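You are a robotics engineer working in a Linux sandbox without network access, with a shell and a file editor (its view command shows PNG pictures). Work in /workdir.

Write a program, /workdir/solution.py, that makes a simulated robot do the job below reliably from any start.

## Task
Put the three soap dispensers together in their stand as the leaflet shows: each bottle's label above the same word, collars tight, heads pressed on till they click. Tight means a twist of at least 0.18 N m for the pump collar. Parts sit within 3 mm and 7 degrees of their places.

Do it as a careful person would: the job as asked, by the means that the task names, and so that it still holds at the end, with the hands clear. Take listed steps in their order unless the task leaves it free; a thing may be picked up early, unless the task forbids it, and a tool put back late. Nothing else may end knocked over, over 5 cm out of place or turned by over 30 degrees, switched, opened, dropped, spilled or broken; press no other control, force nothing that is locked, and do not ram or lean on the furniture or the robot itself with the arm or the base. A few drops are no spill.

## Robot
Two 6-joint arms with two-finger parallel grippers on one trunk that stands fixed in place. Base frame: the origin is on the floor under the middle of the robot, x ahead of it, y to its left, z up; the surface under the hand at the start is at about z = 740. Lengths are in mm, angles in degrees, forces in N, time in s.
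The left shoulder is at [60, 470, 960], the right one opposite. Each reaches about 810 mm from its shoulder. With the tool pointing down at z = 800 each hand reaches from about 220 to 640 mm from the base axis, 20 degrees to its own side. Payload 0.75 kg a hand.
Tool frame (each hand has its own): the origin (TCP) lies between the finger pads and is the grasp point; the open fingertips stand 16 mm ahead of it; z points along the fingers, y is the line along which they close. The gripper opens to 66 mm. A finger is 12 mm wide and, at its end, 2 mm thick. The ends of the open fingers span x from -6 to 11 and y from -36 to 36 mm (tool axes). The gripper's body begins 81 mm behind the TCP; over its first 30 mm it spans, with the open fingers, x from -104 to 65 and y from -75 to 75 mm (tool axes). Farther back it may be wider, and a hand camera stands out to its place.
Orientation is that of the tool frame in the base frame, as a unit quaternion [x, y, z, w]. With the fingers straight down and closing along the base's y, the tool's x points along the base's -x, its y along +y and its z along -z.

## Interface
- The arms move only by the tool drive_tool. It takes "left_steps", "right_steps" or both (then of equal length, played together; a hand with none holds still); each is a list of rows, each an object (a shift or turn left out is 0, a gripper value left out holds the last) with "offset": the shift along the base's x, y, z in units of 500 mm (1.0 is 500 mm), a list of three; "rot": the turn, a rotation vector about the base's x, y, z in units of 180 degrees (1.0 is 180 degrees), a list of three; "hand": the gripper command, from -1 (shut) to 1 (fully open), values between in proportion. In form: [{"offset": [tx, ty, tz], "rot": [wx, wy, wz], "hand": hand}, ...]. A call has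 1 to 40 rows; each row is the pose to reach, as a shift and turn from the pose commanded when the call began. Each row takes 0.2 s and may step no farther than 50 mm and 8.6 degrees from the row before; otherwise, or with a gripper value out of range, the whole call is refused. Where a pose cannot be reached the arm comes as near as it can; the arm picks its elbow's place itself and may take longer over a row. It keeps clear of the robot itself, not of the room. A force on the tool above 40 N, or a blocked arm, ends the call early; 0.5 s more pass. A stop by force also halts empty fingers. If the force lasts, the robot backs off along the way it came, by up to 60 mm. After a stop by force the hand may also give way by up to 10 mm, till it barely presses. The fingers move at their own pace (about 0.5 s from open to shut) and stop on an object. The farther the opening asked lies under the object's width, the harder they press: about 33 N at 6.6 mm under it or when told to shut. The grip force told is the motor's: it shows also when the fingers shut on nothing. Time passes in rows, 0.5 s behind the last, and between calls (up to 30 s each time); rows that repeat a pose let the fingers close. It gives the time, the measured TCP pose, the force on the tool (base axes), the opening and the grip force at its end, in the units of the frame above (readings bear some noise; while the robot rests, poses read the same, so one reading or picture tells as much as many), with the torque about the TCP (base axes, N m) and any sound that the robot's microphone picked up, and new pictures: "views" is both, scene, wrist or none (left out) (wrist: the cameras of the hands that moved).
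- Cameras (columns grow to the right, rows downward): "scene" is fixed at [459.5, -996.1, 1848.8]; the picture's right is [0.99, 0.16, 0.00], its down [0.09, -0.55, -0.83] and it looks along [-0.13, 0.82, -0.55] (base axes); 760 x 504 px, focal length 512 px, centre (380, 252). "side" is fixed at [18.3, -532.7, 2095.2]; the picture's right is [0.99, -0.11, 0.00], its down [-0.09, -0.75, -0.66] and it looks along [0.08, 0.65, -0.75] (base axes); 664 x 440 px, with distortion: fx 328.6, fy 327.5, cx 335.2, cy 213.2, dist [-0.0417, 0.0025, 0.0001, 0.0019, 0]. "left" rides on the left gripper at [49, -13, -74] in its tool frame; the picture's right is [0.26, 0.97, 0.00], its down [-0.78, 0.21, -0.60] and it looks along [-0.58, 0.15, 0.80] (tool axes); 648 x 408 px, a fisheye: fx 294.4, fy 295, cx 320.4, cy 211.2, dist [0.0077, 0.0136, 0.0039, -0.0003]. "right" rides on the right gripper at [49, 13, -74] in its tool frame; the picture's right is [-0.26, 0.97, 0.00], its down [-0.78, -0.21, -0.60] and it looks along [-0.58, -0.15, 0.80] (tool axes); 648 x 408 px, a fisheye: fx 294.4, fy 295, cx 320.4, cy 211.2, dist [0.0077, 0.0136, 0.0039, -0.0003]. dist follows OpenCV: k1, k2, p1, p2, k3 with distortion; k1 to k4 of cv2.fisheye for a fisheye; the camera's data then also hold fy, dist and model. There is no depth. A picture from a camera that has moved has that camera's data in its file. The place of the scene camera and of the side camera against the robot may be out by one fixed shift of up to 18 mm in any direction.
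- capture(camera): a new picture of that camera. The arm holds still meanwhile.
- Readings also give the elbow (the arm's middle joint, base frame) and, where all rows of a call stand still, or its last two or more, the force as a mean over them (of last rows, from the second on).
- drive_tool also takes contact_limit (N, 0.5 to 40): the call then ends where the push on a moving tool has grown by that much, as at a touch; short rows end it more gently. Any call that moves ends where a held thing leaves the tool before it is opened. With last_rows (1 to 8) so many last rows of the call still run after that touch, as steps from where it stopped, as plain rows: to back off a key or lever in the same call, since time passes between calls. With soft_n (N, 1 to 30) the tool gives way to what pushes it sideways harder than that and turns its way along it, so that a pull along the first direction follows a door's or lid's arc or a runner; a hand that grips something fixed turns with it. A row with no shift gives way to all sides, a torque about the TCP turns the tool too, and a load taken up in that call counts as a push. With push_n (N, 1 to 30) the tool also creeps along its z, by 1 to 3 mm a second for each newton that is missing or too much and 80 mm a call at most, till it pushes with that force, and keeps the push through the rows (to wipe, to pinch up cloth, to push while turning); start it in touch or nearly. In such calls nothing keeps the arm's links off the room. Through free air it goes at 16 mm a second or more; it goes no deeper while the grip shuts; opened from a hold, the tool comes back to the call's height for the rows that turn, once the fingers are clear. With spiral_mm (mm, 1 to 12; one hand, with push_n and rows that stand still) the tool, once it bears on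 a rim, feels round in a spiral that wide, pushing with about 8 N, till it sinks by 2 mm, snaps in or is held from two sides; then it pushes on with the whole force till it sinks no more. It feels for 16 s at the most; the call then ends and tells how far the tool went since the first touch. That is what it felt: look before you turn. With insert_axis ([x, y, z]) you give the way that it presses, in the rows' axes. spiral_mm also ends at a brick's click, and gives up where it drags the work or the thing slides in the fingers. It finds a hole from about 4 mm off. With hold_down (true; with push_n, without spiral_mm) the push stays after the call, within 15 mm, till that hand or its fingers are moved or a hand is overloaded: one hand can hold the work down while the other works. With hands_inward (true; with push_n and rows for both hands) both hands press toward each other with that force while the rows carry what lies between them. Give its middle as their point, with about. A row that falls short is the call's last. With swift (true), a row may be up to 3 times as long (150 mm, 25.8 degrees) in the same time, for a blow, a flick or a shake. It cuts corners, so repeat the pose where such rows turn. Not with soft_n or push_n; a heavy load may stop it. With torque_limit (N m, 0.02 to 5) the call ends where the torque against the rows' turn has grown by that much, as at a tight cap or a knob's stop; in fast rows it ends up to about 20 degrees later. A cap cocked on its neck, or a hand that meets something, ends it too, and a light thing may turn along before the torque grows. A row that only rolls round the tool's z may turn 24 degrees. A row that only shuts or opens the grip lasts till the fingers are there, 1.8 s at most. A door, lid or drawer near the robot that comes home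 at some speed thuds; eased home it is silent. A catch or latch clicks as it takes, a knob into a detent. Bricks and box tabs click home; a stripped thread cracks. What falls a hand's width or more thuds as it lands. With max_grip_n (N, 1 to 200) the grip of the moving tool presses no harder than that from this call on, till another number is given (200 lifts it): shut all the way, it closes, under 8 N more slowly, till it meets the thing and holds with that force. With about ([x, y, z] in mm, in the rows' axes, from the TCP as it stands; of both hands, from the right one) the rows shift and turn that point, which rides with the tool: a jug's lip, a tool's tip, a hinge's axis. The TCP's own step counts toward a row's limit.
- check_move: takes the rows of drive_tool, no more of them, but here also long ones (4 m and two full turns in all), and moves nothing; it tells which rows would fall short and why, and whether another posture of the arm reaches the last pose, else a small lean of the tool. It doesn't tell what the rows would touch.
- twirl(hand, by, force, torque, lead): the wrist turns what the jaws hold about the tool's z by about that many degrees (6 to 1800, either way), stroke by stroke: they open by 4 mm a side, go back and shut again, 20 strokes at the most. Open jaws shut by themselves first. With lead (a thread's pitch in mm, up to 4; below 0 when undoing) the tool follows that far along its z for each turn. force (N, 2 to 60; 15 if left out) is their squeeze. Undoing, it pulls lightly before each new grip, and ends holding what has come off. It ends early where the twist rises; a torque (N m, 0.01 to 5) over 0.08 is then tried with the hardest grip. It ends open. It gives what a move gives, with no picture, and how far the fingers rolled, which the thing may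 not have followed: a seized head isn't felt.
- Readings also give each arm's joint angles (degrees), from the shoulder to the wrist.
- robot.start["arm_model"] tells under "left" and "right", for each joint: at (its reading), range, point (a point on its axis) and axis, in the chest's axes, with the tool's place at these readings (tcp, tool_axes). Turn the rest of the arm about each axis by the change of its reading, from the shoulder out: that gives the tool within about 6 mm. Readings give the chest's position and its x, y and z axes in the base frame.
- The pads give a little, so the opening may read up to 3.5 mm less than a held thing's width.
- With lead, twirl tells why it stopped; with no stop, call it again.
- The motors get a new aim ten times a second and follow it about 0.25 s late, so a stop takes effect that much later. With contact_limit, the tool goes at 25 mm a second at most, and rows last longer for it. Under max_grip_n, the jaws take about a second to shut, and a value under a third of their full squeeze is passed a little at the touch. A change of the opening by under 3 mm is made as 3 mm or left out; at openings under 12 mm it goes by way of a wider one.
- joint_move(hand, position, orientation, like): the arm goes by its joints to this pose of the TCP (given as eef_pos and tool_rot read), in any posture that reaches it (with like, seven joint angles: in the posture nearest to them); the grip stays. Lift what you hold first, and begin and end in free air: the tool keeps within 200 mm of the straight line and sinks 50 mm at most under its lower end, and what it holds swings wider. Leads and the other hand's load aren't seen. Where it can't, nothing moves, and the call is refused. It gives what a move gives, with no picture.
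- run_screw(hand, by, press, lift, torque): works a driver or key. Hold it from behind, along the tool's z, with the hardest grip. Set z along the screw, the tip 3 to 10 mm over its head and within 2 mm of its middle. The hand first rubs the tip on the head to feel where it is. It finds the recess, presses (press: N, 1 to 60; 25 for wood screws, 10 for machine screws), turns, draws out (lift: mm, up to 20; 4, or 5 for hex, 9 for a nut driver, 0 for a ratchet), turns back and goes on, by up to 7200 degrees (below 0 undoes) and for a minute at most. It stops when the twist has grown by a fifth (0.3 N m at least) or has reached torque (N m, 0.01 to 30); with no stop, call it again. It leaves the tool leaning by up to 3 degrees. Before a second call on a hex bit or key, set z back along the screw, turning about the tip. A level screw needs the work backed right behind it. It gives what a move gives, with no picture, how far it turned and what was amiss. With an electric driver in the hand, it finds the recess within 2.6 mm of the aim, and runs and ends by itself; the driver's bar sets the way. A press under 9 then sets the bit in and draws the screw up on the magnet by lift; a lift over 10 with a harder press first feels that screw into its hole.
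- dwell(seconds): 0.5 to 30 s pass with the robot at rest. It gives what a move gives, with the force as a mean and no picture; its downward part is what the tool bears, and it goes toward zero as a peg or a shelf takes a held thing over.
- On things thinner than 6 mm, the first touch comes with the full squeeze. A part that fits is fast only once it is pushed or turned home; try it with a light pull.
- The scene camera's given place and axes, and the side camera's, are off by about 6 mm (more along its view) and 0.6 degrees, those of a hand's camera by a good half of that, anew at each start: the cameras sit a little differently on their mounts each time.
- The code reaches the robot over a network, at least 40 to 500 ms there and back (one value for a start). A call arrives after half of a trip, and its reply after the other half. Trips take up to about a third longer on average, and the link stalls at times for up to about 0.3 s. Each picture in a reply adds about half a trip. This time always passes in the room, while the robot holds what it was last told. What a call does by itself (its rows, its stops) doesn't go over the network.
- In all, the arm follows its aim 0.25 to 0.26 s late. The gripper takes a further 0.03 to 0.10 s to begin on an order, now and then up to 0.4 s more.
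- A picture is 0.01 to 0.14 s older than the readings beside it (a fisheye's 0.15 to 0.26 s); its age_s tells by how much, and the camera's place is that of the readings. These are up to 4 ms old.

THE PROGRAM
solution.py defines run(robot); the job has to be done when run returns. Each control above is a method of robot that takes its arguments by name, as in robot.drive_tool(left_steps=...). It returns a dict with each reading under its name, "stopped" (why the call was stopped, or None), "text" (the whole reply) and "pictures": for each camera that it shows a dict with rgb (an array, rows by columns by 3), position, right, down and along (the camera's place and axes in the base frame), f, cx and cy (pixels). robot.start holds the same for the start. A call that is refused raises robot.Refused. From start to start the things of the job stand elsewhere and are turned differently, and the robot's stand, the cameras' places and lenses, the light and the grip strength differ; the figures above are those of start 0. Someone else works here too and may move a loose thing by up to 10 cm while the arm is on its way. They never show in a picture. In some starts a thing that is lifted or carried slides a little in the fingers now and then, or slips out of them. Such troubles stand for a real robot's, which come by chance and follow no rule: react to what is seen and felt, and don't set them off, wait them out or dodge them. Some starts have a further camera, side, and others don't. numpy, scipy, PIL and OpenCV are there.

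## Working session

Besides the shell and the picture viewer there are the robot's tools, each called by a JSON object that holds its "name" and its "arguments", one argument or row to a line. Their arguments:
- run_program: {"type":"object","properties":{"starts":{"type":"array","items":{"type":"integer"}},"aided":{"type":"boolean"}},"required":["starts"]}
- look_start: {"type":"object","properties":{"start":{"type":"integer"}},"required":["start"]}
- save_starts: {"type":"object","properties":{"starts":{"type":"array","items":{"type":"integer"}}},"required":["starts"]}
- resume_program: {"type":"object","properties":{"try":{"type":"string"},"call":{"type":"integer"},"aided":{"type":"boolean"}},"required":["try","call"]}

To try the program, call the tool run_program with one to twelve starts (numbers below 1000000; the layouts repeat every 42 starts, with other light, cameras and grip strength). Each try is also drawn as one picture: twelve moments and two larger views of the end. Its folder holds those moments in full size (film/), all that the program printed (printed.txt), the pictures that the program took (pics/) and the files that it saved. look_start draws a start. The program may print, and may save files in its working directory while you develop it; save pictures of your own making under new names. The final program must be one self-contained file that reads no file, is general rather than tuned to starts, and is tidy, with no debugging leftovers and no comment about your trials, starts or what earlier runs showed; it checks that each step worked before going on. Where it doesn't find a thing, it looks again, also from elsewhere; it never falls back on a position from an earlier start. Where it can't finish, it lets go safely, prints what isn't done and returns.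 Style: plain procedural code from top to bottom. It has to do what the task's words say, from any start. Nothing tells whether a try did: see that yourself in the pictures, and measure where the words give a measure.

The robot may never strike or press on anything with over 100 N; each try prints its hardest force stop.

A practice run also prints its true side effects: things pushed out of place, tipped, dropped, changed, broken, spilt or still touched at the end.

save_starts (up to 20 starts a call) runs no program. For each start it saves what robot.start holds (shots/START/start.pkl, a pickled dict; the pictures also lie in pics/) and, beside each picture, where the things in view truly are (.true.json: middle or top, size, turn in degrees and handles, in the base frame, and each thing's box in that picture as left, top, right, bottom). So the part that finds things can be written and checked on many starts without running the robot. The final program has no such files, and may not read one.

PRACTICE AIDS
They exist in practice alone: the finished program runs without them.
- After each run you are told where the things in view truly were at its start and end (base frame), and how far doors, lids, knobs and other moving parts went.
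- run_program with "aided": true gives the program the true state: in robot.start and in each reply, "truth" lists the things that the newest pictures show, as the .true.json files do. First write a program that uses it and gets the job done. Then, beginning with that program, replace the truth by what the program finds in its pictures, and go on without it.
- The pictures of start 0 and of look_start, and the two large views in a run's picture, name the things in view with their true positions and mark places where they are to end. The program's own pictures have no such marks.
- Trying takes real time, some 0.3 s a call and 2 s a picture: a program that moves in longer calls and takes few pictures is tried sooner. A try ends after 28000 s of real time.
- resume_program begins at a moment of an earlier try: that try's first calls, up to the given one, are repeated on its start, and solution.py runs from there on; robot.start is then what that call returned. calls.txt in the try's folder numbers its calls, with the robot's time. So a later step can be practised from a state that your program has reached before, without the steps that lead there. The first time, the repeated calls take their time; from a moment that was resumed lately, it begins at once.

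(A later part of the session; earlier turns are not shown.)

```bash
cd /workdir && cat src/i_handle.py
```

```text
# ---------------------------------------------------------------- picking up and putting down

def keep_hold(thing, p, R):
    thing['hold'] = {'p': R.T @ (thing['p'] - p), 'R': R.T @ thing['R']}


def follow_tool(thing, p, R):
    thing['p'], thing['R'] = p + R @ thing['hold']['p'], R @ thing['hold']['R']


def is_gripping(hand, width):
    return width - 5 < opening(hand) < width + 2.5


def back_off(hand, height=38):
    """Straight up with the fingers as they are; then they open wide for a picture."""
    goal, R = place_of(hand) + height * UP, pose(hand)[1]
    if line_path(hand, goal, R, TIP, 15):
        unhindered(slide(hand, goal, R, speed=15, gap=66, late=True, views='wrist'))
    else:
        rise(hand, gap=66, late=True, views='wrist')


def grip_place(thing, R):
    p = on_thing(thing, contact_on_thing(thing))
    return p + raised(thing, p, R) * UP


def pick(thing, plan):
    hand, kind, point, tilted = plan['hand'], thing['kind'], contact_on_tool(thing), is_tilted(thing)
    thing['lengthwise'], R = plan['lengthwise'], thing['R'] @ plan['grip']
    travel(hand, joints_for(hand, grip_place(thing, R) + 45 * approach(thing, R), R, point), gap=66, views='wrist')
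    spread = [2, 2, .7, 2.5 * tilted, 2.5 * tilted, 2 * (kind in GRIP_YAWS)]
    seen = fit(thing, [S['view'][hand]], spread, standing_things([thing]))
    if seen['score'] < FAINT[kind]:
        S['empty'].append(middle_of(thing))
        lose(thing, 'is no longer where it was')
    thing.update(seen, source={'p': seen['p'], 'R': seen['R']}, spare=None, returns=0)
    R = R if tilted and kind != 'bottle' else thing['R'] @ plan['grip']
    p = grip_place(thing, R)
    unhindered(slide(hand, p + (2 if kind == 'seal' else 1) * UP, R, point, 15, gap=wide_gap(thing)))
    settle(hand, p, R, point, 1.5, 1 if kind == 'seal' else 2)
    hold_still(hand, 0, max_grip_n=min(GRIPS[kind][3], 15 if tilted and kind != 'bottle' else 200))
    if not (is_gripping(hand, width_of(thing)) or tilted and 5 < opening(hand) < wide_gap(thing) - 5):
        S['empty'] += [middle_of(thing)] if opening(hand) < 3 else []
        hold_still(hand, max(opening(hand), wide_gap(thing)))
        back_off(hand)
        lose(thing, 'did not come between the fingers')
    keep_hold(thing, *pose(hand))
    thing['hold']['p'][1] -= on_thing(thing['hold'], contact_on_thing(thing))[1]
    S['held'][hand] = thing
    if kind == 'pump' and not tilted:
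        unhindered(slide(hand, place_of(hand, point) + 85 * UP, pose(hand)[1], point, 20))


def look_at_load(hand):
    """Measure in the newest picture how the held thing sits between the fingers."""
    thing, view = S['held'][hand], S['view'][hand]
    kind, axes = thing['kind'], view['tool'][1]
    follow_tool(thing, *view['tool'])
    held = dict(thing, pivot=contact_on_thing(thing))
    seen = fit(held, [view], [1.5, .5, .7, .5, .5 if kind == 'seal' else 1.5, 1], axes=axes)
    if seen['score'] < PLAIN[kind] + .04 or is_tilted(thing['source']):
        for spread in ([3, .7, 2.5, 1.5, 6, 1.5], [4, .7, 3, 3, 14, 3]):
            slipped = fit(held, [view], spread, axes=axes)
            seen = slipped if slipped['score'] > seen['score'] + .05 else seen
    if seen['count'] > 15:
        if seen['score'] < FAINT[kind] - .04:
            raise Trouble('the %s does not show between the fingers as it should' % kind)
        thing.update(p=seen['p'], R=seen['R'])
        keep_hold(thing, *view['tool'])


def carry_to(hand, p, R, level=0., speed=10, within=0.):
    """Bring the held thing to a pose; its point at that level counts. Returns how much too high it stays."""
    hold = S['held'][hand]['hold']
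    point, p, R = on_thing(hold, level * UP), p + level * R[:, 2], R @ hold['R'].T
    unhindered(slide(hand, p, R, point, speed))
    if within and place_of(hand, point)[2] - p[2] < 5:
        settle(hand, p, R, point, within, 1.8, 4)
    return place_of(hand, point)[2] - p[2]


def let_go(hand):
    thing = S['held'][hand]
    hold_still(hand, max(width_of(thing), opening(hand)) + (9 if thing['kind'] == 'bottle' or is_tilted(thing['source']) else 4.5))
    S['held'][hand] = None
    back_off(hand)


def set_down(hand, p, R, height=45):
    """Put the held thing on the ground, or back into the rack, and see how it has come to rest."""
    thing = S['held'][hand]
    kind, hold = thing['kind'], thing['hold']
    over = joints_for(hand, p + height * UP, R @ hold['R'].T, hold['p'], -6)
    travel(hand, over, views='wrist')
    if height > 45:
        carry_to(hand, p + 78 * UP, R, -73, within=2)
    elif not thing['returns']:
        look_at_load(hand)
        R = forward(hand, over + S['offset'][hand])[1] @ thing['hold']['R'] if tilt_of(R) > 3 else R
        R = R if joints_for(hand, p, R @ thing['hold']['R'].T, thing['hold']['p']) is not None else thing['R']
        p = at_rest(thing, p + R @ thing['middle'], R)['p']
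    carry_to(hand, p + 2 * UP, R, speed=8)
    let_go(hand)
    resting = dict(thing, p=p, R=R)
    if height == 45 and tilt_of(R) < 40:
        resting = at_rest(thing, middle_of(resting), rot(unit(np.cross(R[:, 2], UP)) * tilt_of(R)) @ R)
    far = 2.5 + thing['radius'] * np.radians(tilt_of(R)) / 2
    thing.update(fit(resting, [S['view'][hand]], [far, far, .7, 0, 0, 3 * (kind in GRIP_YAWS)], standing_things([thing])))
    if thing['score'] < (PLAIN if is_tilted(thing['source']) else FAINT)[kind] or is_tilted(thing):
        forget(thing)
        S['lost'].append(middle_of(thing))
    square_up(thing)


def relay(thing, plan):
    pick(thing, plan)
    thing['spare'] = plan
    set_down(plan['hand'], plan['p'], plan['R'])


def put_back(hand):
    """After trouble: find out whether the hand still holds its thing, and if so put it where it can stay."""
    thing = S['held'][hand]
    hold_still(hand)
    follow_tool(thing, *pose(hand))
    if opening(hand) < 6 or thing['returns'] > 3:
        let_go(hand)
        lose(thing, 'has left the hand')
    place = thing['spare'] or thing['source']
    thing['returns'] += 1
    set_down(hand, place['p'], place['R'], 88 if thing['kind'] == 'pump' and not is_tilted(place) else 45)


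# ---------------------------------------------------------------- fitting the parts

STEPS = ('bottle', 'seal', 'pump', 'collar', 'spring', 'head')
# A part's seat over the origin of the one before it, how high over its seat it is measured, and the room it needs.
SEATS = {'bottle': (12, 38, 70), 'seal': (100.6, 21, 42), 'pump': (9, 88, 95), 'collar': (-11.6, 58, 70),
         'spring': (18, 40, 50), 'head': (33.5, 25, 45)}
# The way down: heights over the seat, the level on the part that has to be in line there, and within how many mm.
STAGES = {'bottle': [(26, 0, .9), (2, 0, 0)], 'seal': [(9.5, 0, .7), (3.2, 0, 0)],
          'pump': [(78, -73, 2.5), (29, -25, .8), (2, -25, 0)], 'collar': [(32, 15, 1.5), (21.5, 15, .6), (7, 15, 0)],
          'spring': [(28, 0, 1.2), (18, 0, .8), (3, 0, 0)], 'head': [(13, 0, .7), (5, 0, 0)]}


def seat_in(pocket):
    """Where the next part of a dispenser goes."""
    stack = S['stacks'][pocket]
    below = stack[3] if len(stack) == 5 else stack[-1] if stack else None
    foot = on_thing(of_kind('stand')[0], [0, (pocket - 1) * PITCH, 0]) if below is None else below['p']
    return foot + SEATS[STEPS[len(stack)]][0] * UP


def plan_fitting(thing, pocket, others):
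    stand, seat = of_kind('stand')[0], seat_in(pocket)
    spins = [0] if thing['kind'] in GRIP_YAWS else SPINS

    def places(held, grip):
        return [(0, seat + contact_on_thing(held), stand['R'] @ rot_z(spin) @ grip) for spin in spins if tilt_of(-grip) < 60]
    return plan_transfer(thing, places, others, apart_from(seat, others), SEATS[thing['kind']][2], 260)


def viewing_posture(hand, seat, R):
    """Over the seat, and so far aside that the camera sees it past the held part."""
    thing = S['held'][hand]
    hold, tool = thing['hold'], R @ thing['hold']['R'].T
    over = seat + SEATS[thing['kind']][1] * UP
    eye, sight = over + tool @ (S['mount'][hand][0] - hold['p']), tool @ rot_y(-10) @ UP
    target = seat + (10 if thing['kind'] in ('collar', 'seal') else 0) * UP
    back = unit(tool[:, 0] * [1, 1, 0])
    aside = (target - eye - sight * (target - eye)[2] / sight[2]) @ back
    aside = -26 if thing['kind'] == 'bottle' else np.clip(aside, -45, 45)
    for share in (1, .6, .3):
        q = joints_for(hand, over + share * aside * back, tool, hold['p'])
        if q is not None and clearance(hand, q, opening(hand), standing_things())[1] > 6:
            return q
    return joints_for(hand, over, tool, hold['p'], -6)


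def look_at_seat(hand, pocket):
    """Measure in the newest picture where the part is that takes the held one."""
    stack = S['stacks'][pocket]
    below = stack[min(len(stack), 4) - 1] if stack else of_kind('stand')[0]
    covers = [thing for thing in S['things'] if thing is not below]
    spin = .4 * (below['kind'] in ('stand', 'bottle'))
    seen = fit(below, [S['view'][hand]], [1.8, 1.8, 1.2, 0, 0, spin], covers)
    if seen['count'] > 20:
        if seen['score'] < FAINT[below['kind']]:
            S['doubt'].append(pocket)
            raise Trouble('the %s does not show where it was' % below['kind'])
        below.update(seen)


def press_home(hand, snaps):
    hold = S['held'][hand]['hold']
    for force in (12, 16, 22, 28):
        if S['snaps'] == snaps:
            bear_down(hand, force, on_thing(hold, 16 * UP), 1)


def lower_onto(hand, seat, R):
    """Down the stages; where the part catches, up again and a little aside. Returns whether it went all the way."""
    stages = STAGES[S['held'][hand]['kind']]
    for aside in ((0, 0), (1.2, 0), (-1.2, 0), (0, 1.2), (0, -1.2)):
        goal = seat + R @ [*aside, 0]
        if all(carry_to(hand, goal + height * UP, R, level, 10 if within else 6, within) < 5.5
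               for height, level, within in stages):
            return True
        carry_to(hand, goal + stages[0][0] * UP, R)
        hold_still(hand, views='wrist')
        look_at_load(hand)
    return False


def inspect(part, stack, views):
    """Whether a part sits on its seat. Its pose is updated either way; one that doesn't show at all is lost."""
    kind, covers = part['kind'], [thing for thing in S['things'] if thing is not part]
    spin, depth = 2 * (kind in GRIP_YAWS), 1 if kind == 'spring' else 2.5
    for last in (False, True):
        views = views + (look_round(middle_of(part) + 8 * UP, 2, 10 + 50 * (kind == 'bottle')) if last or not views else [])
        level = fit(part, views, [1.8, 1.8, depth, 0, 0, spin], covers)
        free = max((fit(part, views, [size, size, 2 * size, 4 * size, 4 * size, spin], covers) for size in (1.5, 3)),
                   key=lambda pose: pose['score'])
        astray = tilt_of(free['R']) > 6 or norm(free['p'] - part['p']) > 5
        if level['score'] > max(FAINT[kind], free['score'] - .05 if astray else 0) and level['p'][2] < part['p'][2] + 4:
            if last or level['score'] > PLAIN[kind]:
                part.update(level)
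                return True
    stack.pop()
    part.update(max(level, free, key=lambda pose: pose['score']))
    if square_up(part)['score'] < FAINT[kind]:
        lose(part, 'is not on its seat')
    return False


def fit_part(thing, pocket, plan):
    hand, kind, stack = plan['hand'], thing['kind'], S['stacks'][pocket]
    pick(thing, plan)
    travel(hand, viewing_posture(hand, seat_in(pocket), plan['R']), views='wrist')
    look_at_load(hand)
    look_at_seat(hand, pocket)
    seat, snaps = seat_in(pocket), S['snaps']
    R = rot_z(heading(plan['R'][:, 0])) if kind not in GRIP_YAWS else of_kind('stand')[0]['R']
    carry_to(hand, seat + SEATS[kind][1] * UP, R, speed=12)
    if not lower_onto(hand, seat, R):
        raise Trouble('the %s does not go onto its seat' % kind)
    if kind == 'head':
        press_home(hand, snaps)
    thing.update(p=seat + {'collar': 6, 'head': .5}.get(kind, 0) * UP, R=R, turned=0, tight=False)
    stack.append(thing)
    let_go(hand)
    if not inspect(thing, stack, [S['view'][hand]]):
        raise Trouble('the %s sits askew' % kind)
    if kind == 'head' and S['snaps'] == snaps:
        stack.pop()
        raise Trouble('the head did not click')


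def install(kind):
    """Fit one more part of a kind, the hardest first; or move it to where that is easier."""
    parts = loose_parts(kind)
    pockets = [k for k, stack in enumerate(S['stacks']) if len(stack) == STEPS.index(kind)]
    shares = [list(enumerate(order)) for order in itertools.permutations(pockets, len(parts))]
    if kind == 'bottle':
        shares = [[(k, of_kind('stand')[0]['colours'].index(bottle['colour'])) for k, bottle in enumerate(parts)]]
        for bottle in parts:
            if not is_tilted(bottle):
                look_for_label(bottle)
    plans = {}
    for k, pocket in set(itertools.chain(*shares)):
        ready = (kind == 'pump' or not is_tilted(parts[k])) and (kind != 'bottle' or label_known(parts[k]))
        plans[k, pocket] = plan_fitting(parts[k], pocket, standing_things([parts[k]])) if ready else {'cost': np.inf}
    share = min(shares, key=lambda pairs: sum(min(plans[pair]['cost'], 130) for pair in pairs))
    for k, pocket in sorted(share, key=lambda pair: -plans[pair]['cost']):
        part, plan = parts[k], plans[k, pocket]
        if plan['cost'] > 85 and (kind != 'pump' or plan['cost'] == np.inf):
            detour = plan_relay(part, lambda moved, others: plan_fitting(moved, pocket, others))
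            if detour['cost'] < 2 * plan['cost'] - 40:
                return relay(part, detour)
        if plan['cost'] < np.inf:
            return fit_part(part, pocket, plan)
    lose(parts[S['troubles'] % len(parts)], 'is out of reach')


def loose_parts(kind):
    return [thing for thing in of_kind(kind) if not any(is_among(thing, stack) for stack in S['stacks'])]


# ---------------------------------------------------------------- tightening a collar

# A collar is run down with a light grip by this many degrees, and then drawn tight to this twist (N m).
RUN_DOWN, TIGHT = 690, .26
THREAD = 3 / 360


def twist_felt(hand):
    return -np.dot(S['reply'][hand + '_wrist_torque'], pose(hand)[1][:, 2])


def turn_collar(hand, collar, angle, step, **options):
    before = S['q'][hand][5]
    reply = roll(hand, angle, step, **options)
    collar['turned'] += SIDE[hand] * (S['q'][hand][5] - before)
    return reply['stopped']


def draw_tight(hand, collar):
    """Turn slowly till the twist rises, and then bit by bit till it is enough."""
    turn_collar(hand, collar, 6, 1.6)
    free = min(twist_felt(hand), .1)
    if not turn_collar(hand, collar, 70, 2, torque_limit=.2):
        return False
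    for _ in range(6):
        turn_collar(hand, collar, 2, 1.1)
        if twist_felt(hand) - max(free, 0) > TIGHT:
            return True
    return False


def tighten(stack):
    bottle, collar = stack[0], stack[3]
    hand, covers = nearer_hand(collar['p']), [thing for thing in S['things'] if thing is not collar]

    def rim():
        return np.r_[collar['p'][:2], bottle['p'][2] + 106.5 - min(6, THREAD * collar['turned'])]

    def upright():
        return tool_frame(heading(-pose(hand)[1][:, 0]))
    centre = np.array([0, 0, 16.])
    over = joints_for(hand, rim() + 38 * UP, tool_frame(heading(rim() - shoulder(hand))), centre, -5)
    travel(hand, None if over is None else np.r_[over[:5], 0], gap=66, views='wrist')
    seen = fit(collar, [S['view'][hand]], [2, 2, 1.5, 0, 0, 0], covers)
    if seen['score'] < FAINT['collar']:
        S['doubt'].append([other is stack for other in S['stacks']].index(True))
        raise Trouble('the collar does not show where it was')
    collar.update(seen)
    unhindered(slide(hand, rim(), upright(), centre, 12, gap=54))
    for _ in range(12):
        light = min(232, RUN_DOWN - collar['turned'])
        firm = light < 25
        roll(hand, -SIDE[hand] * S['q'][hand][5] - (25 if firm else light / 2))
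        settle(hand, rim(), upright(), centre + [2.5 * firm, 0, 0], 1, 2.5, 3)
        hold_still(hand, 0, max_grip_n=200 if firm else 15)
        gripping = is_gripping(hand, GRIPS['collar'][0])
        if gripping and firm:
            collar['tight'] = draw_tight(hand, collar)
        elif gripping and turn_collar(hand, collar, light, 22, torque_limit=.15):
            collar['turned'] = max(collar['turned'], RUN_DOWN - 232)
        hold_still(hand, 54, firm=0)
        if collar['tight'] or not gripping:
            break
    roll(hand, -SIDE[hand] * S['q'][hand][5])
    for _ in range(3):
        back_off(hand)
        seen = fit(dict(collar, p=rim() - 2.5 * UP), [S['view'][hand]], [3, 3, 1.5, 0, 0, 0], covers)
        if norm((seen['p'] - collar['p'])[:2]) < 4.5 or seen['score'] < FAINT['collar']:
            break
        # The bottle has jammed aslant in its pocket.
        unhindered(slide(hand, seen['p'] + 2.5 * UP, upright(), centre, 12, gap=54))
        hold_still(hand, 0, max_grip_n=8)
        slide(hand, rim(), upright(), centre, 3)
        hold_still(hand, 54, firm=0)
    if seen['score'] > FAINT['collar']:
        collar.update(seen)
    if not collar['tight']:
        raise Trouble('the collar has not come tight')
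```

```bash
cd /workdir && cat src/j_stand.py src/k_run.py; cat tools/build.sh tools/devlog.py exp/dev.py exp/p1.py tools/mock.py
```

```text
# ---------------------------------------------------------------- sliding the stand to where both arms reach it

STAND_CONTACT = np.array([3., 0., 9.])


def stand_in_reach(stand):
    pockets = on_thing(stand, [[0, k * PITCH, 0] for k in (-1, 0, 1)])
    left, right = (norm((pockets - shoulder(hand))[:, :2]) for hand in HANDS)
    return right.max() < 622 and np.minimum(left, right).max() < 552


def stand_ways(stand):
    """Rows of poses for the stand: a turn on the spot if it lies crosswise, else ways to the board's front."""
    board, shares = S['board'], np.linspace(0, 1, 9)
    turn = (heading(board['R'][:, 0]) - heading(stand['R'][:, 0]) + 90) % 180 - 90
    if abs(turn) > 35:
        pivot = stand['p'] + 56 * stand['R'][:, 1] * np.sign(stand['R'][0, 1])
        return [[dict(stand, R=rot_z(s * angle) @ stand['R'], p=pivot + rot_z(s * angle) @ (stand['p'] - pivot))
                 for s in shares] for angle in (turn, turn - 180 * np.sign(turn))]
    goal = np.array([0, -48, stand['p'][2]])
    goal[0] = max(300, (46 - 175 - in_thing(board, goal)[0]) / board['R'][0, 0])
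    return [[dict(stand, R=rot_z(min(1, 1.5 * s) * turn) @ stand['R'],
                  p=stand['p'] + (goal - stand['p']) * np.clip([s + lag * np.sin(np.pi * s), s - lag * np.sin(np.pi * s), 0], 0, 1))
             for s in shares] for lag in (0, .15, .3, -.15)]


def in_the_way(way):
    """The loose things that the stand would touch or, where it ends, crowd."""
    def is_near(thing):
        gaps = [distance(ghost['shape'], in_thing(ghost, on_thing(thing, thing['skin'])) * [1, 1, 0]).min() for ghost in way]
        moving = [gap for gap, ghost in zip(gaps, way) if gap < gaps[0] - 3]
        return min(moving + [99]) < (40 if thing['kind'] == 'bottle' else 18) or gaps[-1] < 40 * stand_in_reach(way[-1])
    return [thing for thing in S['things'] if thing['kind'] not in ('stand', 'rack', 'pump') and is_near(thing)]


def way_cost(way):
    rack = of_kind('rack')[0]
    gaps = [distance(rack['shape'], in_thing(rack, on_thing(ghost, ghost['skin'] * [1, 1, .1]))).min() for ghost in way]
    overhang = [-inside_board(on_thing(ghost, ghost['skin'])).min() for ghost in way]
    return len(in_the_way(way)) + max(0, min(gaps[0], 20) - min(gaps)) + max(0, max(overhang) - max(overhang[0], 5)) / 8


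def plan_pull(way):
    """The hand and the grip, on a wall between the pockets or for a turn on the near end, that go farthest."""
    stand, best = way[0], {'cost': 0}
    turning = norm(way[-1]['R'] - stand['R']).max() > .6
    walls = [(-125.5 * np.sign(stand['R'][0, 1]), 19, 34)] if turning else [(45, 38.3, 52), (-45, 38.3, 52)]
    others = [thing for thing in S['things'] if thing['kind'] != 'stand']
    for hand, (at, width, gap), yaw, tilt in itertools.product(HANDS, walls, (0, 180), (0, 12, -12, 24, -24, 35)):
        grip, contact, costs = tool_frame(yaw, tilt), np.array([0, at, 25]), []
        for ghost in way:
            cost = pose_cost(hand, on_thing(ghost, contact), ghost['R'] @ grip, STAND_CONTACT, gap, others, 45 * UP)
            if cost == np.inf:
                break
            costs.append(cost + abs(tilt))
            if max(costs) - 60 * (len(costs) - 1) < best['cost']:
                best = {'cost': max(costs) - 60 * (len(costs) - 1), 'hand': hand, 'grip': grip, 'contact': contact,
                        'width': width, 'gap': gap, 'count': len(costs)}
    if 'hand' not in best:
        raise Trouble('no arm can pull the stand')
    return best


def haul(hand, p, R, force):
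    """Go straight to a pose with the joints led by as much as they give under a force."""
    path = line_path(hand, p, R, STAND_CONTACT, 14)
    if not path:
        raise Trouble('the %s arm has no straight way there' % hand)
    aims = []
    for q in [S['q'][hand], *path]:
        sag, friction = sag_and_friction(hand, q)
        torque = force @ np.degrees(jacobian(hand, q, forward(hand, q)[0])[:3]) / 1000
        aims.append(q + sag + friction * np.sign(path[-1] - S['q'][hand]) + GIVE * torque)
    aims = [aim + (S['aim'][hand] - aims[0]) * max(0, 1 - row / 3) for row, aim in enumerate(aims)]
    return play({hand: aims[1:] + aims[-1:]}, [None] * len(aims))


def pull(way):
    stand, plan = of_kind('stand')[0], plan_pull(way)
    hand, grip, contact = plan['hand'], plan['grip'], plan['contact']
    others = standing_things([stand])
    travel(hand, joints_for(hand, on_thing(stand, contact) + 45 * UP, stand['R'] @ grip, STAND_CONTACT), gap=66, views='wrist')
    seen = fit(stand, [S['view'][hand]], [2, 2, 1, 0, 0, .7], others)
    if seen['score'] < FAINT['stand']:
        lose(stand, 'is no longer where it was')
    stand.update(seen)
    unhindered(slide(hand, on_thing(stand, contact), stand['R'] @ grip, STAND_CONTACT, 15, gap=plan['gap']))
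    settle(hand, on_thing(stand, contact), stand['R'] @ grip, STAND_CONTACT, 1.5, 2.5, 3)
    hold_still(hand, 0, max_grip_n=200)
    gripping, lag = is_gripping(hand, plan['width']), np.zeros(3)
    keep_hold(stand, *pose(hand))
    for ghost in way[1:plan['count']] if gripping else ():
        p = on_thing(ghost, contact)
        force = 8 * unit((p - place_of(hand, STAND_CONTACT)) * [1, 1, 0]) + np.clip(lag, -6, 6)
        stopped = haul(hand, p, ghost['R'] @ grip, force)['stopped']
        miss = p - place_of(hand, STAND_CONTACT)
        lag += .4 * miss
        if stopped or norm(miss) > 22:
            break
    hold_still(hand, plan['gap'], firm=0)
    follow_tool(stand, *pose(hand))
    stand.update(R=rot_z(heading(stand['R'][:, 0])), p=np.r_[stand['p'][:2], seen['p'][2]])
    back_off(hand, 50)
    views = [S['view'][hand]] + look_round(middle_of(stand), 1, 150)
    stand.update(fit(stand, views, [4, 4, 1, 0, 0, 2.5], others))
    if stand['score'] < FAINT['stand']:
        lose(stand, 'is not where the hand left it')


def bring_stand():
    """Clear the way by one thing, or if it is clear pull the stand along it."""
    way = min(stand_ways(of_kind('stand')[0]), key=way_cost)
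    for thing in sorted(in_the_way(way), key=lambda thing: thing['kind'] != 'bottle'):
        plan = plan_relay(thing, ghosts=way) if thing.get('cleared', 0) < 3 else {'cost': np.inf}
        if plan['cost'] < np.inf:
            thing['cleared'] = thing.get('cleared', 0) + 1
            return relay(thing, plan)
    pull(way)


# ---------------------------------------------------------------- the job

MOST_TROUBLES = 24


def check_stack(pocket):
    """Look closely at a dispenser's top part, or at its empty pocket."""
    stack, stand = S['stacks'][pocket], of_kind('stand')[0]
    if stack:
        inspect(stack[-1], stack, [])
        return
    views = look_round(middle_of(stand), 2, 150)
    stand.update(fit(stand, views, [4, 4, 1, 0, 0, 2.5], standing_things([stand])))
    if stand['score'] < FAINT['stand']:
        lose(stand, 'is no longer where it was')


def next_move():
    """Do the one thing that the job needs next."""
    kind = STEPS[min(len(stack) for stack in S['stacks'])]
    holding = [hand for hand in HANDS if S['held'][hand] is not None]
    slack = [stack for stack in S['stacks'] if len(stack) > 3 and not stack[3]['tight']]
    ready = of_kind('stand') and of_kind('rack') and len(of_kind('bottle')) == 3 and loose_parts(kind)
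    if holding:
        put_back(holding[0])
    elif S['lost'] or not ready or S['surveys'] < 2 and not all_known() and not S['stacks'][0]:
        look_again()
    elif S['doubt']:
        check_stack(S['doubt'].pop())
    elif not any(S['stacks']) and not stand_in_reach(of_kind('stand')[0]):
        bring_stand()
    elif slack:
        tighten(slack[0])
    else:
        install(kind)


def run(robot):
    first_views = prepare(robot)
    for _ in range(130):
        if all(len(stack) == len(STEPS) for stack in S['stacks']) or S['troubles'] > MOST_TROUBLES or S['surveys'] > 6:
            break
        try:
            if first_views:
                views, first_views = first_views, None
                search(views)
            next_move()
        except Trouble as trouble:
            print('Trying again, as %s.' % trouble)
            S['troubles'] += 1
            S['failed'] += [(hand, place_of(hand), pose(hand)[1]) for hand in HANDS]
    for hand in HANDS * 2:
        try:
            if S['held'][hand] is not None:
                put_back(hand)
            park(hand)
        except Trouble as trouble:
            print('While clearing the hands, %s.' % trouble)
    for pocket, stack in enumerate(S['stacks'], 1):
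        undone = list(STEPS[len(stack):]) + ['tightening'] * (len(stack) > 3 and not stack[3]['tight'])
        print('Dispenser %d: %s' % (pocket, 'not done: ' + ', '.join(undone) if undone else 'done'))
#!/bin/bash
# usage: build.sh expfile
cd /workdir; cat src/*.py tools/devlog.py exp/dev.py "$@" > solution.py; python -m py_compile solution.py && wc -l solution.py
import pickle as _pk, time as _tm
np.set_printoptions(precision=2,suppress=True,linewidth=200)
class Logged:
    def __init__(s,robot):
        s.r=robot; s.Refused=robot.Refused; s.start=robot.start; s.f=open('log.pkl','wb'); s.n=0; s.truth=robot.start.get('truth'); s.put('start',{},robot.start); s.last=robot.start
    def put(s,name,kw,o):
        d={k:v for k,v in o.items() if k not in('pictures',)}
        d['pictures']={c:{k:v for k,v in p.items() if k!='rgb'} for c,p in o.get('pictures',{}).items()}
        _pk.dump((s.n,name,kw,d,_tm.time(),_tm.process_time()),s.f); s.f.flush()
    def note(s,tag,data):
        _pk.dump((s.n,'note',tag,data,_tm.time(),_tm.process_time()),s.f); s.f.flush()
    def __getattr__(s,name):
        def f(**kw):
            o=getattr(s.r,name)(**kw); s.n+=1; s.put(name,kw,o)
            if 'truth' in o: s.truth=o['truth']
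            s.last=o
            return o
        return f
KIND={'seal':'seal','collar':'collar','spring':'spring','head':'head','soap':'pump','bottle':'bottle','stand':'stand','board':'rack'}
def log(*a):
    with open('dev.txt','a') as f: f.write(' '.join(map(str,['%d %.0fs'%(S['robot'].n,S['reply']['clock']),*a]))+'\n')
def extra(o): return [l[:150] for l in o['text'].splitlines() if not l.startswith(('left_','right_','clock','chest','left joints','right joints','stops so far','head pan'))]
def bare(t): return {k:v for k,v in t.items() if k not in('views','on','shape','pieces','skin')}
def truth_of(t):
    c=[u for u in S['robot'].truth or [] if 'leaflet' not in u['name'] and [v for n,v in KIND.items() if n in u['name']][:1]==[t['kind']]]
    if not c: return None
    u=min(c,key=lambda u:norm(u['centre']-middle_of(t))); return 'T',[int(x) for x in u['centre'][:2]],u['yaw'],u['tilt'] or 0,u['foot_top_z']
def say(t): return '%s%s %s yaw %.0f tilt %.0f'%(t['kind'],t.get('colour','')[:1],t['p'].round(1),heading(t['R'][:,0]),tilt_of(t['R'])) if 'kind' in t else '-'
def scene(tag): S['robot'].note(tag,dict({k:S[k] for k in ('offset','shift','lean','mount','board','leaflets','table','wood')},things=[bare(t) for t in S['things']]))
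def traced(name,after=None,before=None):
    f=globals()[name]
    def g(*a,**k):
        if before: before(*a,**k)
        r=f(*a,**k)
        if after: after(r,*a,**k)
        return r
    globals()[name]=g
traced('find_pose',lambda r,kinds,spot,views,known,names,tilts:(log('pose',spot[:2],kinds,len(tilts),say(r),'merit %.2f score %.2f'%(r['merit'],r.get('score',0))),S['robot'].note('pose',(kinds,spot,names,tilts,bare(r),[bare(t) for t in known]))))
traced('look_round',lambda r,p,*a,**k:log('looked',p,[(v['hand'],int(norm(v['eye']-p))) for v in r]))
traced('play',lambda r,aims,gaps,**k:extra(r) and log('  !',extra(r)))
traced('search',lambda r,v:(log('searched',len(S['things']),'cpu %.0f'%_tm.process_time()),scene('scene')))
traced('find_leaflets',lambda r,*a:(scene('cal'),log('room cpu %.0f'%_tm.process_time())))
def dv(t): return '%s %s s%.2f'%(say(t),truth_of(t),t.get('score',0))
def pl(p): return 'inf' if p['cost']==np.inf else '%s cost %.0f grip %.0f/%.0f'%(p['hand'],p['cost'],heading(-p['grip'][:,0]),tilt_of(-p['grip'])*np.sign(-p['grip'][2,0]+1e-9))
_fit=fit
def fit(t,views,spread,*a,**k):
    import sys
    r=_fit(t,views,spread,*a,**k); who=sys._getframe(1).f_code.co_name
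    if who=='<genexpr>': who=sys._getframe(2).f_code.co_name
    if who in('pick','look_at_load','look_at_seat','inspect','set_down','tighten','pull','check_stack'):
        log('   ',who,t['kind'],'d',(r['p']-t['p']).round(1),rotvec(r['R']@t['R'].T).round(1),'s%.2f/%d'%(r['score'],r['count']),truth_of(r) or '')
        S['robot'].note('fit',(who,bare(t),bare(r),[v['hand'] for v in views],spread))
    return r
traced('fit_part',before=lambda t,k,p:log('FIT',dv(t),'pocket',k,pl(p),'cpu %.0f'%_tm.process_time()))
traced('relay',before=lambda t,p:log('RELAY',dv(t),pl(p),'to',p['p'].round(),'lean %.0f'%tilt_of(p['R']),'cpu %.0f'%_tm.process_time()))
traced('pull',before=lambda w:log('PULL',dv(w[0]),'to',say(w[-1])))
traced('plan_pull',lambda r,w:log('   ',pl(r),r['contact'],r['count']))
traced('haul',lambda r,h,p,R,f:log('    haul',(place_of(h,STAND_CONTACT)-p).round(1),rotvec(pose(h)[1]@R.T).round(1),f.round(),opening(h)))
traced('tighten',before=lambda s:log('TIGHTEN',dv(s[3])))
traced('turn_collar',lambda r,h,c,a,s,**k:log('    turn %.0f'%c['turned'],'twist %.2f'%twist_felt(h),opening(h),(place_of(h,np.array([0,0,16.]))-c['p']).round(1),'STOP' if r else ''))
traced('carry_to',lambda r,h,p,R,level=0.,speed=10,within=0.:log('    carry %.0f'%p[2],(place_of(h,on_thing(S['held'][h]['hold'],level*UP))-p-level*R[:,2]).round(1)))
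traced('is_gripping',lambda r,h,w:log('    grip',opening(h),r))
traced('put_back',before=lambda h:log('PUT BACK',h))
traced('look_again',before=lambda:log('LOOK AGAIN',S['lost']))
traced('bear_down',lambda r,h,f,*a,**k:log('    press',f,place_of(h)[2].round(1)))
traced('look_for_label',lambda r,b:log('    label',b['colour'],b['label'].round(2)))
_print=print
def print(*a):
    log('##',*a)
    if a[0].startswith('Disp'): _print(*a)
MOST_TROUBLES=9
_run=run
def run(robot):
    try: _run(Logged(robot))
    finally: scene('end')
    if S['robot'].truth: final_report()
def final_report():
    st=of_kind('stand')
    if st and any(S['stacks']):
        for k in (-1,1): look_round(on_thing(st[0],[0,45*k,110]),1,130)
        for h in HANDS: park(h)
_trim=trim_aim
def trim_aim(h,goal):
    (p,R),(g,G)=forward(h,S['q'][h]),forward(h,goal); S['robot'].note('trim',(h,p-g,rotvec(G.T@R),S['trims'][h],goal))
    if norm(p-g)>6: log('   trim',h,(p-g).round(1),S['trims'][h])
    _trim(h,goal)
import sys,os,pickle,copy,time
os.environ['OPENBLAS_NUM_THREADS']='1'
import glob
for _f in sorted(glob.glob('/workdir/src/*.py'))+['/workdir/tools/devlog.py','/workdir/exp/dev.py']: exec(compile(open(_f).read(),_f,'exec'))
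W=[]; EV=[]
def sag_and_friction(h,q): return np.zeros(6),np.zeros(6)
GIVE=np.zeros(6)
def keep_view(h,p): S['view'][h]=dict(hand=h,tool=pose(h),eye=place_of(h,S['mount'][h][0]))
def true_of(t,r=14):
    c=[w for w in W if w['kind']==t['kind'] and norm(middle_of(w)-middle_of(t))<r]
    return min(c,key=lambda w:norm(middle_of(w)-middle_of(t))) if c else None
def fit(t,views,spread,covers=(),rounds=7,axes=None):
    w=true_of(t)
    if w is None: return dict(t,score=.1,count=100)
    R=w['R'] if t['kind'] in('bottle','head','stand') else rot(unit(np.cross(t['R'][:,2],w['R'][:,2]))*np.degrees(np.arccos(np.clip(t['R'][:,2]@w['R'][:,2],-1,1))))@t['R']
    if t['kind']=='spring' and t['R'][:,2]@w['R'][:,2]<0: R=t['R']
    return dict(t,p=middle_of(w)-R@t['middle'],R=R,score=.65,count=100)
def read_label(b,v): b['label']=np.array([1.,0,0,0])
def search(views):
    for w in W:
        if not any(true_of(t) is w for t in S['things']):
            t=dict(w,score=.6,label=np.array([1.,0,0,0])); S['things'].append(square_up(t) if t['kind'] not in('stand','rack') else t)
def prepare(robot):
    S.update(robot=robot, q={}, aim={}, trims=dict.fromkeys(HANDS,0), mount={}, view={}, wood={}, held=dict.fromkeys(HANDS), snaps=0, surveys=1,troubles=0, things=[], stacks=[[], [], []], lost=[], doubt=[], empty=[], failed=[])
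    for name, size in (('offset', 6), ('shift', 3), ('lean', 3)): S[name] = {hand: np.zeros(size) for hand in HANDS}
    S.update({k:SC[k] for k in('board','leaflets','table')}); S['mount']={h:(np.array([49,13.*SIDE[h],-74]),None) for h in HANDS}
    take(robot.start); S['aim']=dict(S['q']); return [1]
def press_home(h,s): S['snaps']+=1; true_of(dict(S['held'][h],p=place_of(h,S['held'][h]['hold']['p'])))['snap']=1
class M:
    class Refused(Exception): pass
    def __init__(s):
        s.c={'left':(np.array([330,60,1000.]),tool_frame(-10)),'right':(np.array([400,-330,960.]),tool_frame(-20,20))}; s.o=dict(clock=0,pictures={},text='',stopped=None); s.held={}; s.turn=0; s.worst={}
        for h in HANDS: s.o.update({h+'_eef_pos':list(s.c[h][0]),h+'_tool_rot':list(Rotation.from_matrix(s.c[h][1]).as_quat()),h+'_opening':66.})
        s.start=dict(s.o)
    def hit(s,what,v):
        if v<0 and v<s.worst.get(what,0)-1: s.worst[what]=v; log('   COLLISION',what,'%.1f'%v); EV.append('%s %.0f@%d'%(what,v,S['robot'].n))
    def drive_tool(s,views=None,**kw):
        o=dict(s.o,pictures={},stopped=None,text='')
        for h in HANDS:
            rows=kw.get(h+'_steps')
            if not rows: continue
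            assert 1<=len(rows)<=40,len(rows); p0,R0=s.c[h]; n=len(rows); o[h+'_wrist_torque']=[0,0,0]
            for r in rows:
                p,R=p0+500*np.array(r['offset']),rot(180*np.array(r['rot']))@R0; a=rotvec(R@s.c[h][1].T)
                assert norm(p-s.c[h][0])<50 and (norm(a)<8.6 or norm(a)<24 and norm(np.cross(a,R[:,2]))<.5),(norm(p-s.c[h][0]),a)
                s.c[h]=p,R; w=s.held.get(h); q=inverse(h,p,R)
                if np.any(q<JOINT_LOW-7) or np.any(q>JOINT_HIGH+7): s.hit('joint',-np.maximum(JOINT_LOW-q,q-JOINT_HIGH).max())
                if w is not None:
                    follow_tool(w,p,R)
                    if w['kind']=='collar' and w.get('on'):
                        w['tw']=w.get('tw',0)-a[2]; w['p']=w['on']-UP*min(6,w['tw']/120); w['R']=np.eye(3)
                        if w['tw']>728:
                            o[h+'_wrist_torque']=[0,0,(w['tw']-728)*.1]
                            if 'torque_limit' in kw: o['stopped']='torque'; break
                    else:
                        sk=on_thing(w,w['skin']); s.hit('load-ground',over_ground(sk).min()+3); s.hit('load-leaflet',from_leaflets(sk).min()+6)
                        for u in W:
                            if u is not w and not(norm((u['p']-w['p'])[:2])<6 or w['kind']=='pump' and u['kind']=='rack'): s.hit('%s-%s'%(w['kind'],u['kind']),distance(u['shape'],in_thing(u,sk)).min()+1)
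                if 'hand' in r:
                    gap=33*(r['hand']+1)
                    if gap==0 and w is None:
                        for u in W: u['lengthwise']=u['kind']=='head' and abs(u['R'][:,0]@R[:,1])>.93
                        c=[u for u in W if u['kind'] in GRIPS and norm(on_thing(u,contact_on_thing(u))-p-R@contact_on_tool(u))<9 or u['kind']=='stand' and distance(u['shape'],in_thing(u,p+R@STAND_CONTACT))<0]
                        c.sort(key=lambda u:-GRIPS.get(u['kind'],[0])[0])
                        if c: w=s.held[h]=c[0]; keep_hold(w,p,R); gap=width_of(w)-1 if w['kind']!='stand' else 38 if abs(in_thing(w,p)[1])<90 else 19
                    elif gap==0: gap=o[h+'_opening']
                    elif w is not None:
                        del s.held[h]
                        if w['kind']=='stand': pass
                        elif w['p'][2]>S['board']['p'][2]+10 and tilt_of(w['R'])<5:
                            if not w.get('on',np.zeros(1)).any() if 0 else 'on' not in w:
                                w['p']=w['p']-UP*{'bottle':2,'seal':3.2,'pump':2,'collar':1,'spring':3,'head':4.5}[w['kind']]; w['on']=w['p'].copy().view(np.ndarray).tolist()
                        elif tilt_of(w['R'])<45: w.update(at_rest(w,middle_of(w),rot(unit(np.cross(w['R'][:,2],UP))*tilt_of(w['R']))@w['R']))
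                        elif w['kind']=='head': w.update(at_rest(w,middle_of(w),rot_z(heading(w['R'][:,2]))@rot_y(81)@rot_z(-76*np.sign(w['R'][2,1])*-1)))
                        else: w.update(at_rest(w,middle_of(w),rot_z(heading(w['R'][:,2]))@rot_y(90)))
                    o[h+'_opening']=gap
                ab,be=clearance(h,q,o[h+'_opening'],[u for u in W if u is not s.held.get(h)]); s.hit('ground',ab); s.hit('hand',be+1)
            o[h+'_eef_pos']=list(p); o[h+'_tool_rot']=list(Rotation.from_matrix(R).as_quat())
            if views: o['pictures'][h]={}
        o['clock']=s.o['clock']+.2*n+.8; s.o=o; return o
exec(compile(open('/workdir/exp/p1.py').read(),'p1','exec'))
_print=lambda *a:None
import builtins
for k in sys.argv[1:]:
    SC=pickle.load(open('/tmp/scene%s.pkl'%k,'rb')); W[:]=[dict(new_thing(t['kind'],t['p'],t['R']),**{n:t[n] for n in('colour','colours') if n in t}) for t in SC['things']]; EV.clear()
    os.makedirs('/tmp/mock/%s'%k,exist_ok=True); os.chdir('/tmp/mock/%s'%k); open('dev.txt','w'); t0=time.process_time()
    run(M()); D=open('dev.txt').read()
    builtins.print(k,len(W),[len(s) for s in S['stacks']],'relays',D.count('RELAY'),'pulls',D.count('PULL'),'troubles',S['troubles'],'calls',S['robot'].n,'t %.0f cpu %.0f'%(S['reply']['clock'],time.process_time()-t0),EV,flush=True)
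```

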